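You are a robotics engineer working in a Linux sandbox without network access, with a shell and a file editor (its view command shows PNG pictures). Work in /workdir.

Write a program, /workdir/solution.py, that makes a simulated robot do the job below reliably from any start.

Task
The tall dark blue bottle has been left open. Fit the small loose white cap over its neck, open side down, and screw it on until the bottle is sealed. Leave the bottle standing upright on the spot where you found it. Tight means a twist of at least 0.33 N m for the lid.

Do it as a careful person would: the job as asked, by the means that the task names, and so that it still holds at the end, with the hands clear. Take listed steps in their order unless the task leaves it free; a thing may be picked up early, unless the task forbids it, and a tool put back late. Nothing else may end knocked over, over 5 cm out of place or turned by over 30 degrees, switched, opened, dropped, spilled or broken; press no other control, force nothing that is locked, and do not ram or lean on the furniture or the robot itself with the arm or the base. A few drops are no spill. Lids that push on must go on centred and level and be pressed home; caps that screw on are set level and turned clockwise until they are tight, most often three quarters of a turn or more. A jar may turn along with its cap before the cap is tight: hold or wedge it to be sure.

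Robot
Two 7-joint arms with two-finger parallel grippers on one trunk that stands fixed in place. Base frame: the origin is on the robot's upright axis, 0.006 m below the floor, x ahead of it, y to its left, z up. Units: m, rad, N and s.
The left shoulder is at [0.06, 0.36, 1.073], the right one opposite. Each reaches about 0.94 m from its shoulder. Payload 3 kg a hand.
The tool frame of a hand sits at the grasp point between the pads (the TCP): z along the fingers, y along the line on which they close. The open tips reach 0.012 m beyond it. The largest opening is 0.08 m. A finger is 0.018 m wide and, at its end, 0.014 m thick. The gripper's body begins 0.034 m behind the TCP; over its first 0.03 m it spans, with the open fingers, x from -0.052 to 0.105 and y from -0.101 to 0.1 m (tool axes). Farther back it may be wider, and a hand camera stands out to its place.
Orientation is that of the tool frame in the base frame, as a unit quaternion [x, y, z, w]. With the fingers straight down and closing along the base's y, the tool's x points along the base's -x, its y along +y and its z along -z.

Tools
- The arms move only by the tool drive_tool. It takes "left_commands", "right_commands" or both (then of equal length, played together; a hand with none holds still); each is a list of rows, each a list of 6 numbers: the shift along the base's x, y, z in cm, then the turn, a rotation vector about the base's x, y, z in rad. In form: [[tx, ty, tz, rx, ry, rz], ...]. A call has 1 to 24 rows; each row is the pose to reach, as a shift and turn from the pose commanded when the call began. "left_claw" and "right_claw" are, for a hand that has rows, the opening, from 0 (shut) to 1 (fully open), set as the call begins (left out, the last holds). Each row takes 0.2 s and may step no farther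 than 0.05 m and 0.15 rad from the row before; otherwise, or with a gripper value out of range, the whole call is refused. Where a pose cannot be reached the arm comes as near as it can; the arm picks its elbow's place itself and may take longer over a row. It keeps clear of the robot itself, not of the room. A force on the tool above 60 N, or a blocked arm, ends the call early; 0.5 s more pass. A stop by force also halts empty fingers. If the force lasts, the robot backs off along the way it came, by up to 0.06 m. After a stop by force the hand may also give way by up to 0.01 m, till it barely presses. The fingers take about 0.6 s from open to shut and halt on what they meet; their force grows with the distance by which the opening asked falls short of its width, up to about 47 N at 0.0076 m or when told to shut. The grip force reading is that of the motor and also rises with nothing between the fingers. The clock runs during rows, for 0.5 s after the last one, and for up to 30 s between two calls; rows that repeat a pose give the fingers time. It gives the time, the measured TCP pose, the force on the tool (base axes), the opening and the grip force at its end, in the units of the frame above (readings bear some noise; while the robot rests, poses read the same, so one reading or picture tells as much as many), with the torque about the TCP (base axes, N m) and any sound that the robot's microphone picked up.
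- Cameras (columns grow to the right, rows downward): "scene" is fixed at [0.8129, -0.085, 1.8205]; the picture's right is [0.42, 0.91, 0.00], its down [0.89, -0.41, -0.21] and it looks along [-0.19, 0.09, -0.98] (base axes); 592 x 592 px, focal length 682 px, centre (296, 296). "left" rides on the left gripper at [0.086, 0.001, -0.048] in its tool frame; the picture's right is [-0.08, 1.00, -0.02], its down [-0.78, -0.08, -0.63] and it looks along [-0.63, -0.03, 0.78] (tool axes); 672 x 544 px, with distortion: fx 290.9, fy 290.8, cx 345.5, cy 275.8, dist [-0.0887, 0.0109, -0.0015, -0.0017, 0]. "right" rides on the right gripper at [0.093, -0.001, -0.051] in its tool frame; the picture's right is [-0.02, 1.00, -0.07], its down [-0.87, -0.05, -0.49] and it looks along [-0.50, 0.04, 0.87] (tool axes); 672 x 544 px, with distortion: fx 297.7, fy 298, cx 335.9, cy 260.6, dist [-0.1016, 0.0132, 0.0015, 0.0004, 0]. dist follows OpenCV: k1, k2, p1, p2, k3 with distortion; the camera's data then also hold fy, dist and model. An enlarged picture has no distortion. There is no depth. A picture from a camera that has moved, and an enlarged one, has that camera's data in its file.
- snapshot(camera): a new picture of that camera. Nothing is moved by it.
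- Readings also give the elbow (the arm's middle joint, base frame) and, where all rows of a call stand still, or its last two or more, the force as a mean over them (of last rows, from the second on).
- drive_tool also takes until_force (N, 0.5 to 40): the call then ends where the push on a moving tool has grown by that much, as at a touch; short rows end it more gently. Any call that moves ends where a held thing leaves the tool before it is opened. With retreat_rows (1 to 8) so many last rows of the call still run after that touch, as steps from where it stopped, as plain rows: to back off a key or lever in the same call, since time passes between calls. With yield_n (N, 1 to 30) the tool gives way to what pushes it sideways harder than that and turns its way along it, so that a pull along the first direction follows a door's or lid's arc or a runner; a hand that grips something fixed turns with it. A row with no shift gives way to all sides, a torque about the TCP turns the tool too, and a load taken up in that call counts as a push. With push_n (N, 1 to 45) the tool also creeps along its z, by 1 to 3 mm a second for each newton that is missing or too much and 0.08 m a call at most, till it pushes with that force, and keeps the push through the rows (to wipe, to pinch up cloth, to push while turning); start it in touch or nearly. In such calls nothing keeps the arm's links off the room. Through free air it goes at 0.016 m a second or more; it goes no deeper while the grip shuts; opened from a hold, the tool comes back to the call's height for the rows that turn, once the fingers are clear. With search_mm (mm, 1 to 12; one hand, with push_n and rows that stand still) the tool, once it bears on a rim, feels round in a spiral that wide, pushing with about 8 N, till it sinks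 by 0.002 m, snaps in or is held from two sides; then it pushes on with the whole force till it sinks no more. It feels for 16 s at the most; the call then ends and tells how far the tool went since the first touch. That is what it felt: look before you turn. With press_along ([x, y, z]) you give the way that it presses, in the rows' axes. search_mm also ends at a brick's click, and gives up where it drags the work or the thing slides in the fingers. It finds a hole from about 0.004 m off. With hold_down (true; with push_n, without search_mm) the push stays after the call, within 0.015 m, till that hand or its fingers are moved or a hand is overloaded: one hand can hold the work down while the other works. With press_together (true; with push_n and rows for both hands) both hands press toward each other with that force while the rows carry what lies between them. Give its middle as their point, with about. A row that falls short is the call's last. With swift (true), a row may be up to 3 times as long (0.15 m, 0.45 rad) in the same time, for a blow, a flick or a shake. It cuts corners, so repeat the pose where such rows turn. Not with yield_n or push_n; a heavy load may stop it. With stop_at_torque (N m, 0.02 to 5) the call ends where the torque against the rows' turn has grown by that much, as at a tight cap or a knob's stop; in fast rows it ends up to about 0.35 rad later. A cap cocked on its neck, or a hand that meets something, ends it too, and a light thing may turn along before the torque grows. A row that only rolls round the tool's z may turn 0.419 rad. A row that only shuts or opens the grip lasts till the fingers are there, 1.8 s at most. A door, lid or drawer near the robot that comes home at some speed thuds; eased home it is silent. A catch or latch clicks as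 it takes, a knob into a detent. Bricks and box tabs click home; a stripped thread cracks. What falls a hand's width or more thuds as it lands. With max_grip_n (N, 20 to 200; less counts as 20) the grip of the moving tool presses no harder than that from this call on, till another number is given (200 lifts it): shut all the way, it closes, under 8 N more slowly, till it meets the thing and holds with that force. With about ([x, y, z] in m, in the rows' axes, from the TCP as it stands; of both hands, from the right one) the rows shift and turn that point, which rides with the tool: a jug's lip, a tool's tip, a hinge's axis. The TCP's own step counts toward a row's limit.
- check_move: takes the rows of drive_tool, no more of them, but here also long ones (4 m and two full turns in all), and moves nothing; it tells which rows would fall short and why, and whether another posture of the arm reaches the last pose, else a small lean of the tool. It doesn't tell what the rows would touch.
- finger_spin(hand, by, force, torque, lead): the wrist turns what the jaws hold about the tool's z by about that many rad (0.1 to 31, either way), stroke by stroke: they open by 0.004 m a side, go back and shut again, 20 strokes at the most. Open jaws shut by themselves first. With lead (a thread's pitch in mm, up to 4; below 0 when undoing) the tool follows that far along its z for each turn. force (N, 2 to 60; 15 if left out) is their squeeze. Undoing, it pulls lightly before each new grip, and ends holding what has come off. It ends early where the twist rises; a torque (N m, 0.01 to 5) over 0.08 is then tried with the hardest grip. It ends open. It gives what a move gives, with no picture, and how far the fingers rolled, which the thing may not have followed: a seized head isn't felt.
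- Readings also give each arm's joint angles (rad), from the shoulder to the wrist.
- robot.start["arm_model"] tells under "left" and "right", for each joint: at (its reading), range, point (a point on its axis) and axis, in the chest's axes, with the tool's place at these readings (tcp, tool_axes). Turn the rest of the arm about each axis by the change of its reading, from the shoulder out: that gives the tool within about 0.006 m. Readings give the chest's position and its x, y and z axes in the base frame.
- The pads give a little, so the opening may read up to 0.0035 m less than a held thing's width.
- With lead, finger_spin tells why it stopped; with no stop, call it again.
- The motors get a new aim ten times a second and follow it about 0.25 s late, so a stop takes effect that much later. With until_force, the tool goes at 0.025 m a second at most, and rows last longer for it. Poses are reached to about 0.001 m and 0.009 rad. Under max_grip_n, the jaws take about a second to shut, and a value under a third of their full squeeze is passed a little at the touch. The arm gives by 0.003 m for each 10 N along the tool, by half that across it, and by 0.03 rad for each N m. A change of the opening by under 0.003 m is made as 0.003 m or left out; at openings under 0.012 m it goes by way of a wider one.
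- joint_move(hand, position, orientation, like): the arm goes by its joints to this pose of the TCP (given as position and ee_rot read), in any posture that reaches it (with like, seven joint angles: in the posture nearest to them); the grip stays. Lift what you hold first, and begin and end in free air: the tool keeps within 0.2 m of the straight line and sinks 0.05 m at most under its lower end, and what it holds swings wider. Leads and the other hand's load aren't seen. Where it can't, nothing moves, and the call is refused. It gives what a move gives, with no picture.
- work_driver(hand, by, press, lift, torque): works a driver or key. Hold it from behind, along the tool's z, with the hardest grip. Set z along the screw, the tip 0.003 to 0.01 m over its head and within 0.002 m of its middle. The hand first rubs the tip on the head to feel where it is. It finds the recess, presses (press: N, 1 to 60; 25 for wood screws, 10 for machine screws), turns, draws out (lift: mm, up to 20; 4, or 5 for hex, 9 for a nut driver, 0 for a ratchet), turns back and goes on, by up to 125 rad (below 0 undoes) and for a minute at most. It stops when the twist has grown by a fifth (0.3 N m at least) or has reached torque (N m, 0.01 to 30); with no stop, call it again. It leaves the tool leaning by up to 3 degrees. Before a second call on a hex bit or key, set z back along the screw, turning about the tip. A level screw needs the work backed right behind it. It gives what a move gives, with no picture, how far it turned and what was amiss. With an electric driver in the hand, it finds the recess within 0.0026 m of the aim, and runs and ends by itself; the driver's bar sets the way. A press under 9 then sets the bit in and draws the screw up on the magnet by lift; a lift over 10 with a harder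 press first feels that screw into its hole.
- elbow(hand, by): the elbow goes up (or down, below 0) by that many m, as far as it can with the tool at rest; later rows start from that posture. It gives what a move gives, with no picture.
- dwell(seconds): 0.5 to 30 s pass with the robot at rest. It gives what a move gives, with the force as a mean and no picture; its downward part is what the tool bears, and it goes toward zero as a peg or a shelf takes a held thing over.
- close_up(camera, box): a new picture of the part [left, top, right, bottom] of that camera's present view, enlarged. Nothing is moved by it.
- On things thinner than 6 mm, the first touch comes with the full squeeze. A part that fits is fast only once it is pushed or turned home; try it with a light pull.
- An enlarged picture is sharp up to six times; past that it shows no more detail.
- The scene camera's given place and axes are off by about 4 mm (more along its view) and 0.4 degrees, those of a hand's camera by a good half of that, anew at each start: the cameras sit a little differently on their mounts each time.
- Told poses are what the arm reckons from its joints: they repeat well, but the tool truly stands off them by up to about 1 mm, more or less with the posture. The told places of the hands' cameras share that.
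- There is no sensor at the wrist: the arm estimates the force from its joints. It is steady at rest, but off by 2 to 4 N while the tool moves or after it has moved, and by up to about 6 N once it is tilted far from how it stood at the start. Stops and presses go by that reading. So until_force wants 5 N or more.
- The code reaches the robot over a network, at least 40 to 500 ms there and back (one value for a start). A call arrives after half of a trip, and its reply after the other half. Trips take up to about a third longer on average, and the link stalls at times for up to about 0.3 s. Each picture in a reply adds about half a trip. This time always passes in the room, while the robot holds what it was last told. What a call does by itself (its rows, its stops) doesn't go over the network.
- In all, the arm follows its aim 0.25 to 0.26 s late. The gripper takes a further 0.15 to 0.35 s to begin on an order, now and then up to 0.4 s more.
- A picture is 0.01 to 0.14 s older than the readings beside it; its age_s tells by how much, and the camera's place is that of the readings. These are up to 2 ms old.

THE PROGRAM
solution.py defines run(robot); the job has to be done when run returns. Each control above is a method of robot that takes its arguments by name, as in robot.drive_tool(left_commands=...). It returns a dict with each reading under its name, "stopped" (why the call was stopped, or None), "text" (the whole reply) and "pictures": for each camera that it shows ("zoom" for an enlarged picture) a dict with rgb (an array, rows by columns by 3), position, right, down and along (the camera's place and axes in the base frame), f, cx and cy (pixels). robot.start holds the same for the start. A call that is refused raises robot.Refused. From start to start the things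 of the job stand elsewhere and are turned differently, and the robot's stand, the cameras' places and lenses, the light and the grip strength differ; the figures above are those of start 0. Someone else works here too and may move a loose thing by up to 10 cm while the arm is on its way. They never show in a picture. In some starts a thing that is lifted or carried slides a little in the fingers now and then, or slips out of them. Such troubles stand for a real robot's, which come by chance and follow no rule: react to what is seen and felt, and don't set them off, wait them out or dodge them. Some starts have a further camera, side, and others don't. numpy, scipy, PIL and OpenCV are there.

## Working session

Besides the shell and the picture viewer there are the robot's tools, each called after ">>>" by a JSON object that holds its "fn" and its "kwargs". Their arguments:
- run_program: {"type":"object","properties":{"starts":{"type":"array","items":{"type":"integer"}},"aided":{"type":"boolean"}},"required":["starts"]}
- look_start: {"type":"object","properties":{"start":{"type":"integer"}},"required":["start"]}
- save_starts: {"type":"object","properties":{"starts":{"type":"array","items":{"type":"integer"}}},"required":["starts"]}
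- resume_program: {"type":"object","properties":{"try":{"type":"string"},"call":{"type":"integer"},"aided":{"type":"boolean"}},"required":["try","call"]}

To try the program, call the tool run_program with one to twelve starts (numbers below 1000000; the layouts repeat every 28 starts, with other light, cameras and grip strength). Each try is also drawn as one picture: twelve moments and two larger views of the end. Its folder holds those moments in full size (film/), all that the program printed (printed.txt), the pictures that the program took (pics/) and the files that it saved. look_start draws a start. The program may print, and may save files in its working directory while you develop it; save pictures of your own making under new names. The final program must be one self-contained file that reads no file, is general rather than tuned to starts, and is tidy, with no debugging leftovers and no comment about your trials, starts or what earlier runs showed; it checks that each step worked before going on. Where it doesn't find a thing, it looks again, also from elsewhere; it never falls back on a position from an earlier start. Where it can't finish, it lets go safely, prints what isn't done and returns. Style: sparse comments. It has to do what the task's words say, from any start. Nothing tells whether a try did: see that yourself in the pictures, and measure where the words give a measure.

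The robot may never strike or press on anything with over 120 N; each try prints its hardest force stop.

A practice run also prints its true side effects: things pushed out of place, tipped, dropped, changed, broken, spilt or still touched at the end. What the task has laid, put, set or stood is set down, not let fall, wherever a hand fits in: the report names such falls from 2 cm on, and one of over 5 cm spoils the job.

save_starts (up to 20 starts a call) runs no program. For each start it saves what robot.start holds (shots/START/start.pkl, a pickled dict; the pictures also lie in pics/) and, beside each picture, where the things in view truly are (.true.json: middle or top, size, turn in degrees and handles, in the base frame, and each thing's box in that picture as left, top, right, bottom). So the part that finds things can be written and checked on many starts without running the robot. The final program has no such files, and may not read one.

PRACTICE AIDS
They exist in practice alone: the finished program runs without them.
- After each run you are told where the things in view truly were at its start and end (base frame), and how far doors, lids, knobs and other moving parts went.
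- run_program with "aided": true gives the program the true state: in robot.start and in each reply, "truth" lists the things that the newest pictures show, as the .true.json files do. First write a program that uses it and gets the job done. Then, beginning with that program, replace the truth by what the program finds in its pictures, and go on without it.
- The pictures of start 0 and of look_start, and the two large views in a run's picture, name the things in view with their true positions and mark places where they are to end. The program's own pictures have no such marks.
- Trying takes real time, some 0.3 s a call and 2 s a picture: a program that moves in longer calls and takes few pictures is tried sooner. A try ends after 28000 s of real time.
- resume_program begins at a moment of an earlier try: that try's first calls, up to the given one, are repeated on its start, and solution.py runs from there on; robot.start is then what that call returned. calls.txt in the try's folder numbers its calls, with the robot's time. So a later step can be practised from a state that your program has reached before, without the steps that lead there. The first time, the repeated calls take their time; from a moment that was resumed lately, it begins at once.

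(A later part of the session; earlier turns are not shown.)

View /workdir/dev/a.png

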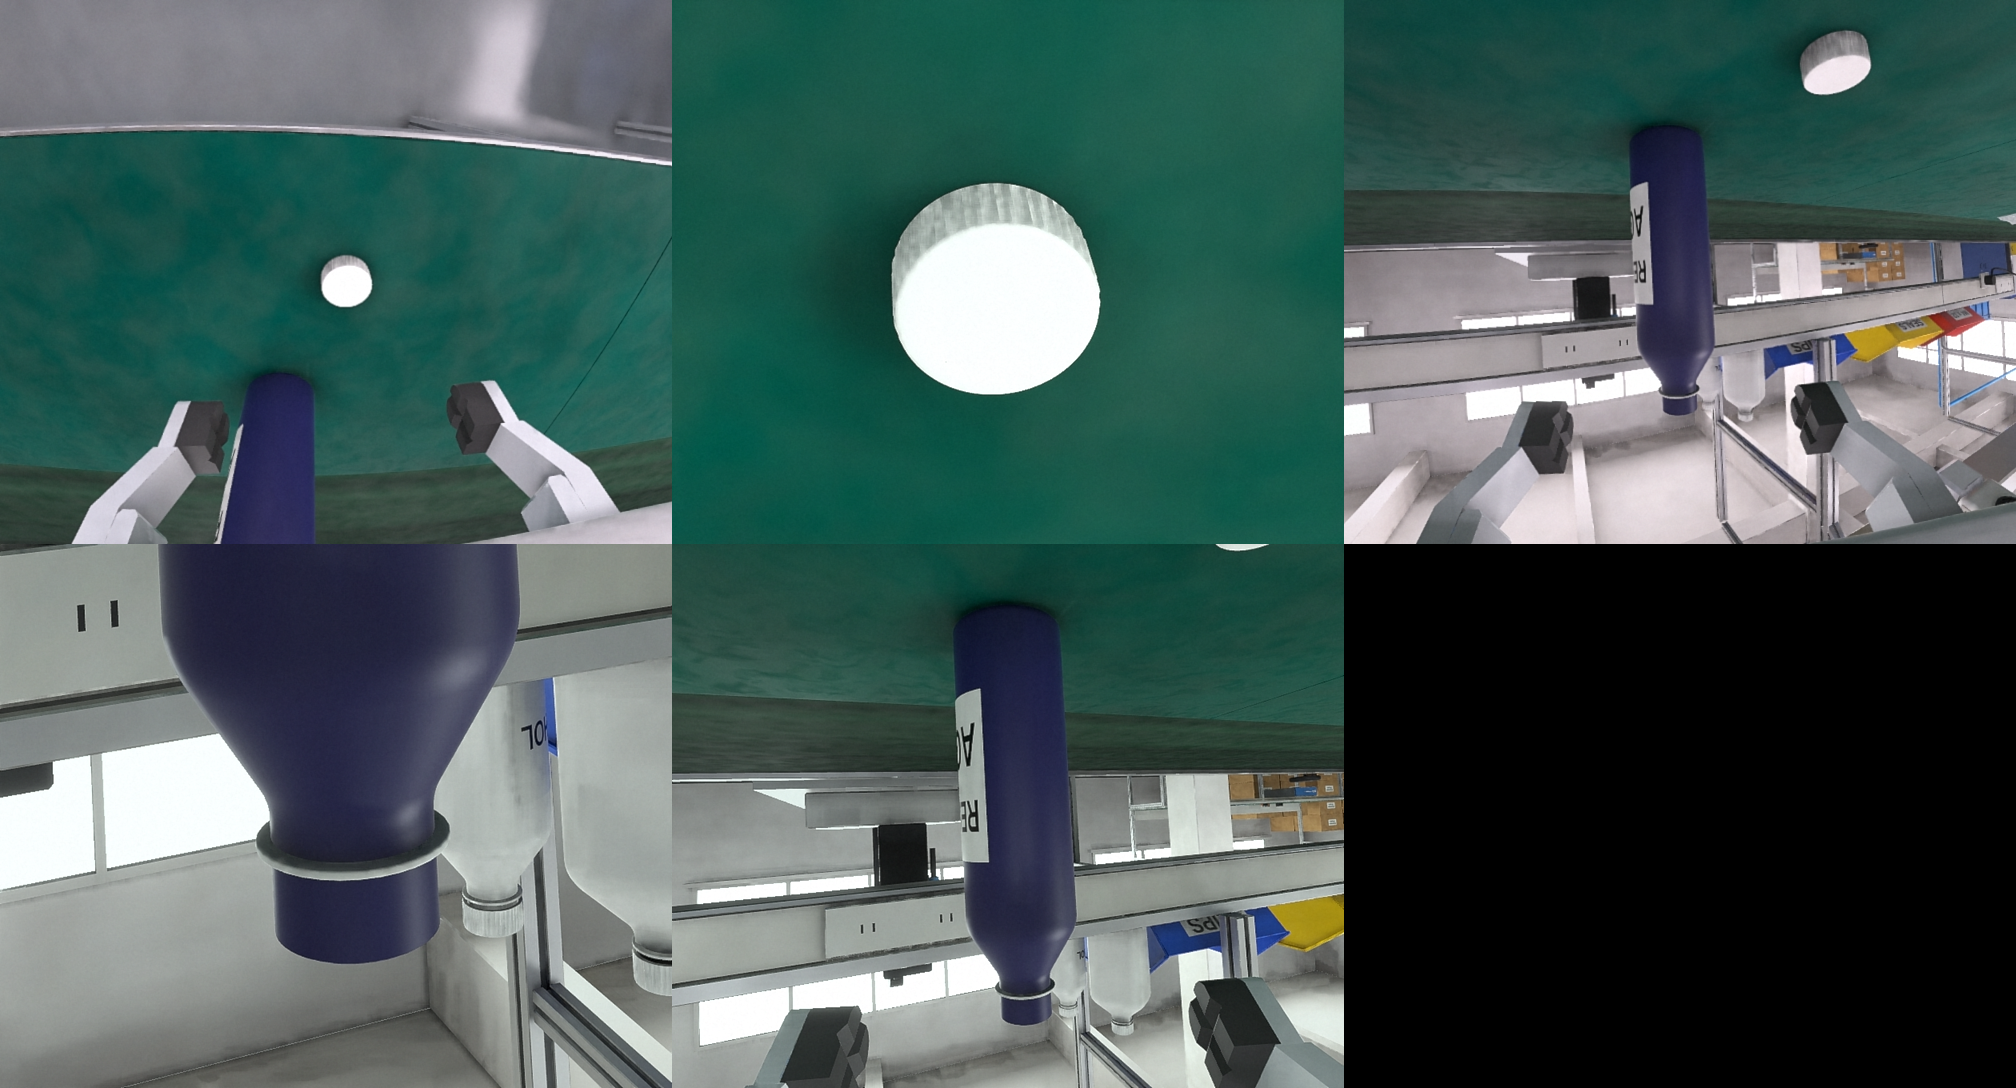

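View /workdir/runs/003_start0/film.png

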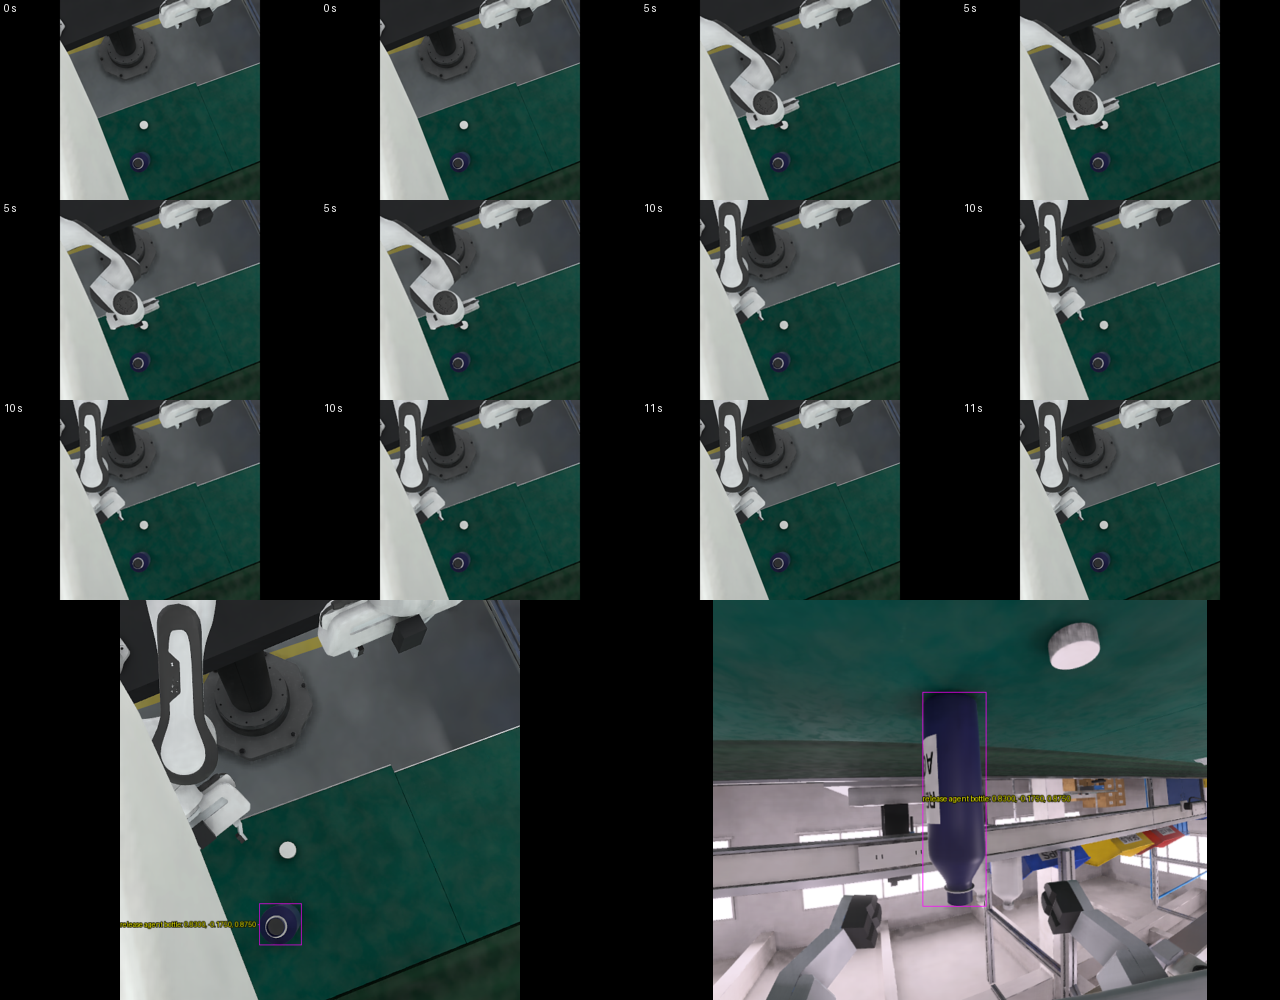

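```bash
cd /workdir; cat > dev/cam.py <<'E'
import numpy as np, cv2, pickle, json, glob
from scipy.spatial.transform import Rotation as Rot
np.set_printoptions(precision=4, suppress=True, linewidth=160)
class View:
    def __init__(s,p):
        s.rgb=np.asarray(p['rgb']); s.pos=np.array(p['position'],float)
        U,_,Vt=np.linalg.svd(np.array([p['right'],p['down'],p['along']],float)); s.R=U@Vt
        s.f=np.array([p['f'],p.get('fy',p['f'])]); s.c=np.array([p['cx'],p['cy']])-0.5
        s.dist=np.array(p.get('dist',np.zeros(5)),float)
    def warp(s,n):
        k1,k2,p1,p2,k3=s.dist; x,y=n[...,0],n[...,1]; r=x*x+y*y; g=1+r*(k1+r*(k2+r*k3))
        return np.stack([x*g+2*p1*x*y+p2*(r+2*x*x),y*g+p1*(r+2*y*y)+2*p2*x*y],-1)
    def project(s,P):
        q=(np.asarray(P)-s.pos)@s.R.T
        return s.warp(q[...,:2]/q[...,2:])*s.f+s.c
    def ray(s,uv):
        d=(np.asarray(uv,float)-s.c)/s.f; n=d.copy()
        for _ in range(30): n=n+d-s.warp(n)
        v=np.concatenate([n,np.ones_like(n[...,:1])],-1)@s.R
        return v/np.linalg.norm(v,axis=-1,keepdims=True)
    def plane(s,uv,z):
        v=s.ray(uv); return s.pos+v*((z-s.pos[2])/v[...,2:])
def load(i):
    s=pickle.load(open(f'/workdir/shots/{i}/start.pkl','rb'))
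    for f in glob.glob(f'/workdir/shots/{i}/pics/*.true.json'):
        for t in json.load(open(f))['things']:
            if t['name']=='release agent bottle': return s,t
E
cat > dev/m1.py <<'E'
from cam import *
M=[]
for i in list(range(39))+[41]:
    s,t=load(i); z=t['foot_top_z'][0]
    for h in ['left','right']:
        R=Rot.from_quat(s[h+'_ee_rot']).as_matrix(); p=s['pictures'][h]
        M.append(np.r_[R.T@(p['position']-s[h+'_position']),R.T@p['along'],p['f'],p['dist'][:2]])
        assert p['model']=='radial' and p['rgb'].shape==(544,672,3)
    out=[]
    for c in ['scene','left','right']:
        v=View(s['pictures'][c]); m=v.rgb.min(2)
        n,l,st,ce=cv2.connectedComponentsWithStats((m>90).astype('u1'))
        for k in range(1,n):
            if 100<st[k,4]<1500 and st[k,4]>0.65*st[k,2]*st[k,3] and 0.6<st[k,2]/st[k,3]<1.6:
                P=v.plane(ce[k],z+0.01)
                if np.linalg.norm(P[:2]-t['centre'][:2])<0.33 and np.linalg.norm(P[:2])<0.8: out.append(P[:2])
    c=np.median(out,0); b=np.array(t['centre'][:2])
    if i<31: print(i,b,c,len(out),'sep %.3f'%np.linalg.norm(b-c),'bottle L/R %.3f %.3f cap L/R %.3f %.3f'%tuple(np.linalg.norm(x-[0.06,y]) for x in (b,c) for y in (.36,-.36)))
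M=np.array(M); print(M.min(0));print(M.max(0))
log=pickle.load(open('/workdir/runs/003_start0/log.pkl','rb'))
for k in (3,4):
    v=View(log[k]['pictures']['zoom']); im=v.rgb.astype(float)
    blue=((im[...,2]-im[...,1])>8).astype('f4')
    b=np.array([0.83,-0.175,0.751]); d=b-v.pos; d[2]=0; d/=np.linalg.norm(d); e=np.array([-d[1],d[0],0])
    o=[]
    for h in (np.arange(0.17,0.258,0.003) if k==3 else [0,0.003,0.006,0.01,0.02,0.04,0.17]):
        ss=np.arange(-0.05,0.05,0.0001); uv=v.project(b+[0,0,h]+ss[:,None]*e).astype('f4')
        m=cv2.remap(blue,uv[None,:,0],uv[None,:,1],1)[0]>0.5
        if m.any(): o.append('%.3f:%.4f(%.4f)'%(h,(ss[m].max()-ss[m].min())/2,(ss[m].max()+ss[m].min())/2))
    print(' '.join(o))
s,t=load(7); a=cv2.resize(s['pictures']['scene']['rgb'],None,fx=1.3,fy=1.3)
b=np.vstack([load(k)[0]['pictures']['side']['rgb'] for k in (2,9)]) if load(2)[0]['pictures']['side']['rgb'].shape==load(9)[0]['pictures']['side']['rgb'].shape else load(2)[0]['pictures']['side']['rgb']
b=cv2.resize(b,(int(b.shape[1]*a.shape[0]/b.shape[0]),a.shape[0]))
cv2.imwrite('/workdir/dev/a.png',np.hstack([a,b])[:,:,::-1])
E
cd dev; python3 m1.py
```

```text
0 [ 0.83  -0.175] [ 0.687  -0.1029] 3 sep 0.160 bottle L/R 0.938 0.792 cap L/R 0.779 0.678
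1 [0.866 0.015] [ 0.6908 -0.1111] 3 sep 0.216 bottle L/R 0.877 0.889 cap L/R 0.787 0.678
2 [0.799 0.021] [0.67   0.0538] 3 sep 0.133 bottle L/R 0.813 0.831 cap L/R 0.683 0.737
3 [ 0.74  -0.197] [ 0.72   -0.0641] 2 sep 0.134 bottle L/R 0.879 0.699 cap L/R 0.784 0.723
4 [0.801 0.058] [ 0.6894 -0.0762] 3 sep 0.174 bottle L/R 0.800 0.851 cap L/R 0.766 0.690
5 [ 0.898 -0.053] [ 0.6355 -0.1042] 3 sep 0.267 bottle L/R 0.934 0.892 cap L/R 0.739 0.630
6 [0.848 0.046] [ 0.7136 -0.0594] 3 sep 0.171 bottle L/R 0.848 0.886 cap L/R 0.777 0.719
7 [0.9   0.051] [ 0.738  -0.1356] 2 sep 0.247 bottle L/R 0.895 0.935 cap L/R 0.840 0.714
8 [ 0.823 -0.138] [ 0.6593 -0.0845] 3 sep 0.172 bottle L/R 0.911 0.795 cap L/R 0.746 0.660
9 [ 0.811 -0.083] [0.676  0.0268] 3 sep 0.174 bottle L/R 0.872 0.800 cap L/R 0.700 0.727
10 [ 0.826 -0.122] [ 0.7189 -0.0154] 3 sep 0.151 bottle L/R 0.905 0.802 cap L/R 0.758 0.744
11 [ 0.84  -0.004] [ 0.7309 -0.0663] 3 sep 0.126 bottle L/R 0.861 0.857 cap L/R 0.795 0.732
12 [ 0.814 -0.017] [ 0.7315 -0.0168] 3 sep 0.082 bottle L/R 0.843 0.828 cap L/R 0.770 0.754
13 [ 0.696 -0.569] [ 0.438  -0.5489] 3 sep 0.259 bottle L/R 1.126 0.669 cap L/R 0.984 0.423
14 [ 0.774 -0.095] [ 0.6772 -0.015 ] 3 sep 0.126 bottle L/R 0.847 0.762 cap L/R 0.722 0.707
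15 [0.832 0.122] [ 0.6906 -0.0107] 3 sep 0.194 bottle L/R 0.808 0.910 cap L/R 0.731 0.721
16 [0.778 0.161] [ 0.7249 -0.0127] 3 sep 0.182 bottle L/R 0.745 0.887 cap L/R 0.762 0.750
17 [ 0.834 -0.037] [ 0.689  -0.0787] 3 sep 0.151 bottle L/R 0.870 0.839 cap L/R 0.767 0.689
18 [0.851 0.012] [0.6965 0.0137] 3 sep 0.154 bottle L/R 0.864 0.874 cap L/R 0.725 0.738
19 [0.902 0.116] [ 0.6576 -0.0406] 3 sep 0.290 bottle L/R 0.877 0.967 cap L/R 0.719 0.678
20 [ 0.862 -0.093] [ 0.753 -0.014] 3 sep 0.135 bottle L/R 0.921 0.845 cap L/R 0.787 0.775
21 [0.893 0.053] [ 0.7279 -0.0499] 3 sep 0.195 bottle L/R 0.888 0.930 cap L/R 0.784 0.736
22 [ 0.676 -0.621] [ 0.4853 -0.4677] 3 sep 0.245 bottle L/R 1.158 0.669 cap L/R 0.931 0.439
23 [0.655 0.655] [0.5677 0.4466] 3 sep 0.226 bottle L/R 0.664 1.177 cap L/R 0.515 0.953
24 [ 0.806 -0.007] [ 0.6889 -0.0469] 3 sep 0.124 bottle L/R 0.831 0.825 cap L/R 0.749 0.703
25 [0.737 0.112] [ 0.6604 -0.0627] 3 sep 0.191 bottle L/R 0.721 0.825 cap L/R 0.734 0.670
26 [ 0.907 -0.129] [ 0.7048 -0.1104] 3 sep 0.203 bottle L/R 0.978 0.878 cap L/R 0.798 0.691
27 [ 0.852 -0.043] [ 0.7338 -0.066 ] 3 sep 0.120 bottle L/R 0.889 0.853 cap L/R 0.797 0.735
28 [ 0.83  -0.175] [ 0.6941 -0.1036] 3 sep 0.153 bottle L/R 0.938 0.792 cap L/R 0.786 0.684
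29 [0.866 0.015] [ 0.6906 -0.1151] 3 sep 0.218 bottle L/R 0.877 0.889 cap L/R 0.790 0.676
30 [0.799 0.021] [0.6674 0.0544] 3 sep 0.136 bottle L/R 0.813 0.831 cap L/R 0.680 0.735
[  0.0827  -0.0057  -0.0546  -0.6308  -0.0708   0.7746 226.1     -0.104   -0.0142]
[  0.0967   0.0062  -0.0463  -0.4872   0.0681   0.8732 382.6     -0.0255   0.0437]
0.173:0.0040(-0.0278) 0.176:0.0276(-0.0042) 0.179:0.0346(0.0030) 0.182:0.0346(0.0029) 0.185:0.0348(0.0028) 0.188:0.0345(0.0028) 0.191:0.0343(0.0028) 0.194:0.0336(0.0030) 0.197:0.0326(0.0030) 0.200:0.0311(0.0028) 0.203:0.0341(0.0079) 0.206:0.0339(0.0095) 0.209:0.0329(0.0105) 0.212:0.0318(0.0115) 0.215:0.0306(0.0126) 0.218:0.0298(0.0134) 0.221:0.0280(0.0136) 0.224:0.0273(0.0139) 0.227:0.0155(0.0028) 0.230:0.0152(0.0028) 0.233:0.0130(0.0026) 0.239:0.0156(0.0024) 0.242:0.0158(0.0024) 0.245:0.0158(0.0024) 0.248:0.0157(0.0023) 0.251:0.0140(0.0024) 0.254:0.0077(0.0025)
0.000:0.0340(0.0032) 0.003:0.0344(0.0033) 0.006:0.0347(0.0036) 0.010:0.0346(0.0033) 0.020:0.0346(0.0035) 0.040:0.0347(0.0033) 0.170:0.0346(0.0031)
```

View /workdir/dev/a.png

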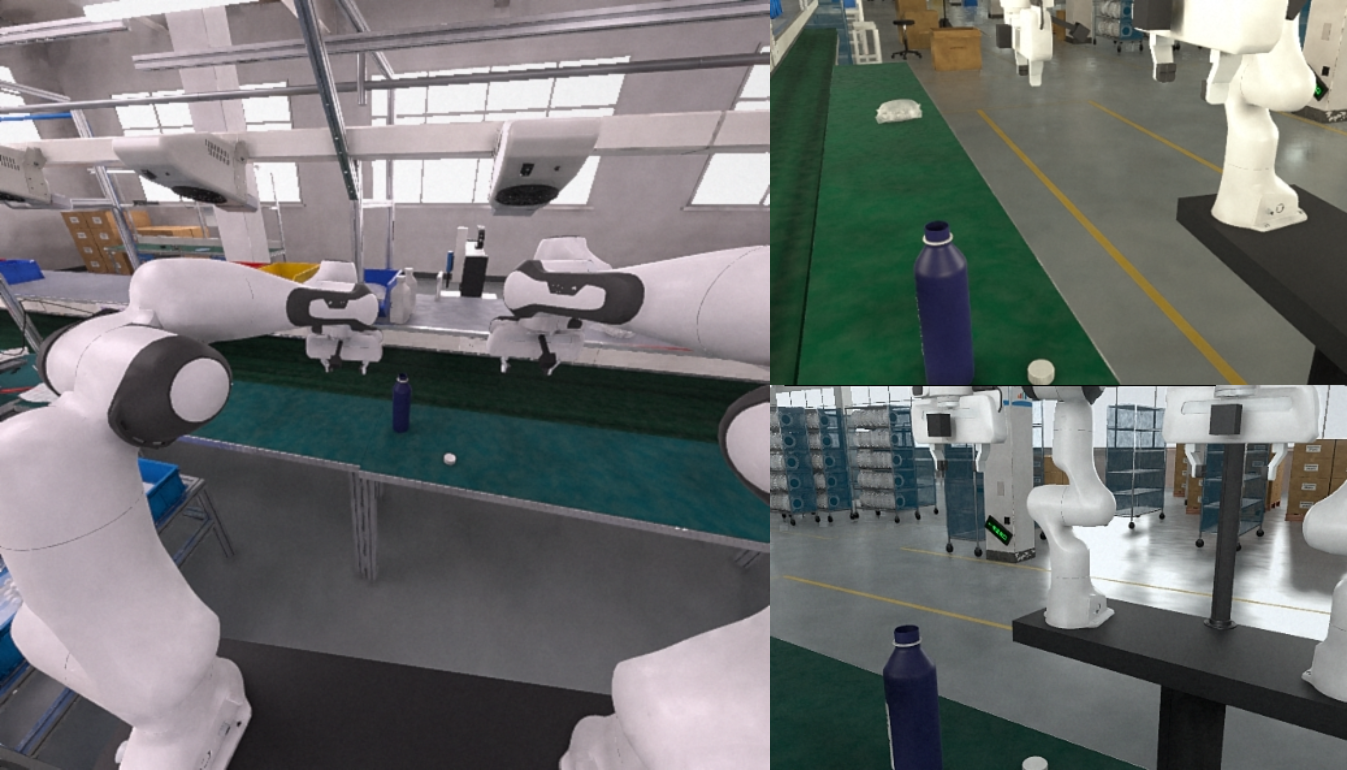

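```bash
cd /workdir/dev; cat > m2.py <<'E'
from cam import *
def tool_view(s,h,p=None):
    v=View(p or s['pictures'][h]); R=Rot.from_quat(s[h+'_ee_rot']).as_matrix()
    v.pos=R.T@(v.pos-s[h+'_position']); v.R=v.R@R; return v
def patch(v,sg,res=0.0002):
    y,z=np.meshgrid(np.arange(0.03,0.08,res),np.arange(-0.035,0.025,res))
    uv=v.project(np.stack([np.full_like(y,0.009),sg*y,z],-1)).astype('f4')
    return cv2.remap(v.rgb,uv[...,0],uv[...,1],cv2.INTER_CUBIC)
if __name__=='__main__':
    rows=[]
    for r in ([0,7,14],[19,23,27]):
        rows.append(np.hstack([patch(tool_view(load(i)[0],'right'),sg) for i in r for sg in (-1,1)]))
    cv2.imwrite('a.png',np.vstack(rows)[:,:,::-1])
E
python3 m2.py; cd ..; cat > solution.py <<'E'
import numpy as np, pickle, time
from scipy.spatial.transform import Rotation as Rot
def run(robot):
    s=robot.start; log=[]
    def zoom(c,pic,P,half):
        d=np.array(P)-pic['position']; z=d@pic['along']
        u=pic['cx']+pic['f']*(d@pic['right'])/z; v=pic['cy']+pic['f']*(d@pic['down'])/z
        hh=pic['f']*half/z
        box=[int(u-hh),int(v-hh),int(u+hh),int(v+hh)]
        try: r=robot.close_up(camera=c,box=box)
        except robot.Refused as e:
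            print('refused',box,e); return
        log.append(r)
        print(box,r['text'],list(r))
    R=Rot.from_quat(s['left_ee_rot']); p=np.array(s['left_position'])
    zoom('left',s['pictures']['left'],p+R.apply([0,0.047,0]),0.02)
    zoom('left',s['pictures']['left'],p+R.apply([0,-0.047,0]),0.02)
    zoom('side',s['pictures']['side'],p+R.apply([0.03,0,-0.03]),0.08)
    zoom('left',s['pictures']['left'],p+R.apply([0,0,0]),0.07)
    pickle.dump(log,open('log.pkl','wb'))
E
```

```text
(no output)
```

>>> {"fn": "run_program", "kwargs": {"starts": [2], "aided": true}}

```text
start 2: the program ran to its end; ended at 1 s after 4 calls; force stops 0; side effects: none; picture: runs/004_start2/film.png
truly, at the start (base frame, m): release agent bottle middle [0.799, 0.021, 0.868], turned 27.0 degrees
truly, at the end (base frame, m): release agent bottle middle [0.799, 0.021, 0.868], turned 27.0 degrees
[441, 327, 584, 470] 3.58 times; it has an f, cx and cy of its own ['stopped', 'text', '3.58 times; it has an f, cx and cy of its own', 'truth', 'pictures']
[101, 349, 247, 495] 3.48 times; it has an f, cx and cy of its own ['stopped', 'text', '3.48 times; it has an f, cx and cy of its own', 'truth', 'pictures']
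refused [303, -32, 446, 110] -32 is not a number from 0 to 320
refused [93, 157, 598, 663] 663 is not a number from 0 to 544
```

```bash
cd /workdir; python3 -c "
import cv2,glob,numpy as np
fs=sorted(f for f in glob.glob('runs/004_start2/pics/*.png') if '000_' not in f)
a=cv2.imread('dev/a.png'); b=np.hstack([cv2.imread(f) for f in fs]); b=cv2.resize(b,(a.shape[1],int(b.shape[0]*a.shape[1]/b.shape[1])))
cv2.imwrite('dev/b.png',np.vstack([a,b]))
"
```

```text
(no output)
```

View /workdir/dev/b.png

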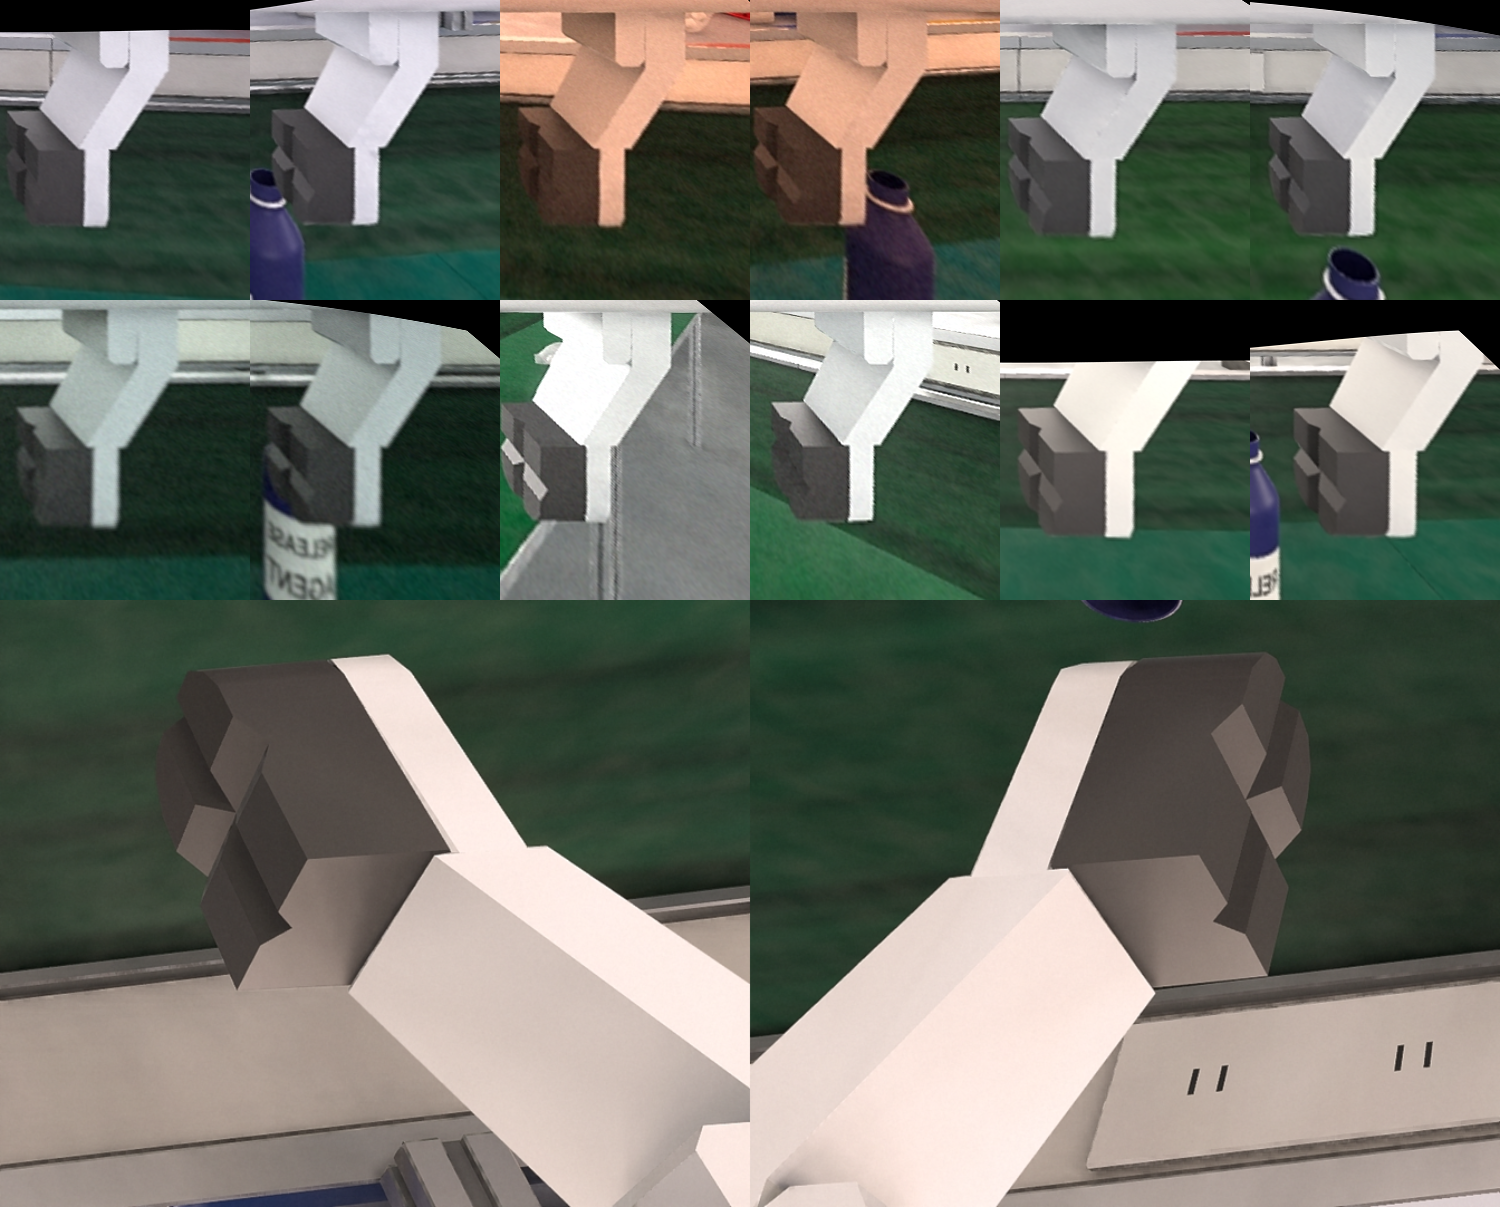

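```bash
cd /workdir/dev; cat > k1.py <<'E'
from cam import *
from scipy.optimize import least_squares
s,t=load(0)
def fk(h,q):
    m=s['arm_model'][h]; R=np.eye(3); T=np.array(s['chest position']); pts=[]
    Rs=Rot.from_rotvec(np.array(m['axis'])*(np.array(q)-m['at'])[:,None]).as_matrix()
    for Ri,p in zip(Rs,np.array(m['point'])):
        pts.append(R@p+T); T=T+R@(p-Ri@p); R=R@Ri
    return R@m['tcp']+T, R@np.array(m['tool_axes']).T, np.array(pts)
def side(yaw):
    z=np.array([np.cos(yaw),np.sin(yaw),0]); x=np.array([0,0,1.]); return np.c_[x,np.cross(z,x),z]
def swivel(pts):
    a=pts[5]-pts[0]; a/=np.linalg.norm(a); u=np.array([0,0,1])-a*a[2]; u/=np.linalg.norm(u); e=pts[3]-pts[0]
    return np.arctan2(e@np.cross(u,a),e@u)
def ik(h,p,R,sw,q0):
    lo,hi=np.array(s['arm_model'][h]['range']).T
    def f(q):
        P,Q,pts=fk(h,q); return np.r_[(P-p)*10,Rot.from_matrix(Q@R.T).as_rotvec()*3,0.3*(swivel(pts)-sw)]
    r=least_squares(f,np.clip(q0,lo+.01,hi-.01),bounds=(lo,hi),max_nfev=60); return r.x,r.cost
if __name__=='__main__':
  print(s['arm_model']['left']['range'])
  rng=np.random.default_rng(0)
  for h,sg in (('left',1),('right',-1)):
    sh=np.array([0.06,0.36*sg,0])
    for d,z,dy in ((0.55,1.2,0),(0.55,0.85,0),(0.65,0.85,0),(0.65,0.85,0.5),(0.8,0.85,0),(0.8,0.85,0.4),(0.89,0.85,0),(0.905,0.85,0)):
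      for sw in ((0.6,1.1) if h=='left' else (0.8,)):
        az=-sg*0.4; p=sh+[d*np.cos(az),d*np.sin(az),z]; sols=[]
        for k in range(10):
            lo,hi=np.array(s['arm_model'][h]['range']).T
            q,c=ik(h,p,side(az-sg*dy),sg*sw,rng.uniform(lo,hi)*0.7)
            if c<1e-6 and q[1]>-0.2 and not any(np.abs(q-x).max()<0.05 for x in sols): sols.append(q)
        for q in sols: print(h,d,z,dy,sw,q.round(2),'elbow',fk(h,q)[2][3].round(2),'wrist',fk(h,q)[2][5].round(2))
E
python3 k1.py
```

```text
[[-2.86234, 2.86234], [-1.72788, 1.72788], [-2.86234, 2.86234], [0.10472, 3.03687], [-2.86234, 2.86234], [-0.57596, 3.12414], [-3.64774, 2.07694]]
left 0.55 0.85 0 0.6 [-0.63  0.79  0.82  2.53  2.81  1.37 -0.51] elbow [0.31 0.47 1.25] wrist [0.39 0.27 0.93]
left 0.55 0.85 0 1.1 [-1.    1.23  1.02  2.48  2.6   1.15 -0.9 ] elbow [0.29 0.58 1.14] wrist [0.4  0.29 0.9 ]
left 0.65 0.85 0 1.1 [-0.8   1.29  1.05  2.16  2.69  1.03 -0.88] elbow [0.33 0.54 1.12] wrist [0.49 0.25 0.91]
left 0.65 0.85 0.5 0.6 [-0.54  0.91  0.76  2.07  2.17  0.92 -0.09] elbow [0.33 0.46 1.22] wrist [0.54 0.27 0.94]
left 0.65 0.85 0.5 1.1 [-0.84  1.29  1.1   2.02  2.01  0.57 -0.31] elbow [0.32 0.54 1.12] wrist [0.55 0.29 0.93]
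left 0.8 0.85 0 1.1 [-0.45  1.41  1.06  1.55  2.73  0.77 -0.8 ] elbow [0.38 0.43 1.08] wrist [0.63 0.19 0.91]
left 0.8 0.85 0.4 0.6 [-0.21  1.11  0.66  1.49  2.25  0.74  0.04] elbow [0.38 0.37 1.15] wrist [0.65 0.19 0.94]
left 0.8 0.85 0.4 1.1 [-0.45  1.41  1.08  1.44  2.02  0.46 -0.18] elbow [0.38 0.43 1.09] wrist [0.66 0.21 0.94]
left 0.89 0.85 0 1.1 [-0.12  1.55  1.06  0.91  2.64  0.5  -0.65] elbow [0.38 0.33 1.04] wrist [0.71 0.14 0.92]
left 0.905 0.85 0 1.1 [ 0.    1.6   1.06  0.68  2.56  0.41 -0.56] elbow [0.37 0.29 1.02] wrist [0.72 0.13 0.92]
right 0.55 1.2 0 0.8 [-1.6   0.81  2.06  2.47 -2.83  0.61 -0.96] elbow [ 0.13 -0.56  1.32] wrist [ 0.4  -0.29  1.25]
right 0.55 0.85 0 0.8 [-0.8   0.96  0.93  2.51  2.72  1.29 -0.67] elbow [ 0.31 -0.52  1.21] wrist [ 0.4  -0.28  0.92]
right 0.65 0.85 0 0.8 [-0.62  1.04  0.91  2.19  2.79  1.14 -0.64] elbow [ 0.34 -0.48  1.19] wrist [ 0.49 -0.24  0.92]
right 0.65 0.85 0.5 0.8 [-0.68  1.05  0.92  2.05  2.1   0.78 -0.18] elbow [ 0.33 -0.5   1.19] wrist [ 0.54 -0.28  0.94]
right 0.8 0.85 0 0.8 [-0.31  1.21  0.84  1.57  2.83  0.85 -0.58] elbow [ 0.38 -0.4   1.13] wrist [ 0.63 -0.17  0.92]
right 0.8 0.85 0.4 0.8 [-0.32  1.22  0.84  1.47  2.16  0.63 -0.05] elbow [ 0.38 -0.4   1.13] wrist [ 0.66 -0.2   0.94]
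right 0.89 0.85 0 0.8 [-0.03  1.41  0.79  0.94  2.78  0.56 -0.48] elbow [ 0.38 -0.31  1.06] wrist [ 0.71 -0.13  0.93]
right 0.905 0.85 0 0.8 [ 0.07  1.49  0.78  0.73  2.73  0.47 -0.42] elbow [ 0.38 -0.28  1.04] wrist [ 0.72 -0.12  0.93]
```

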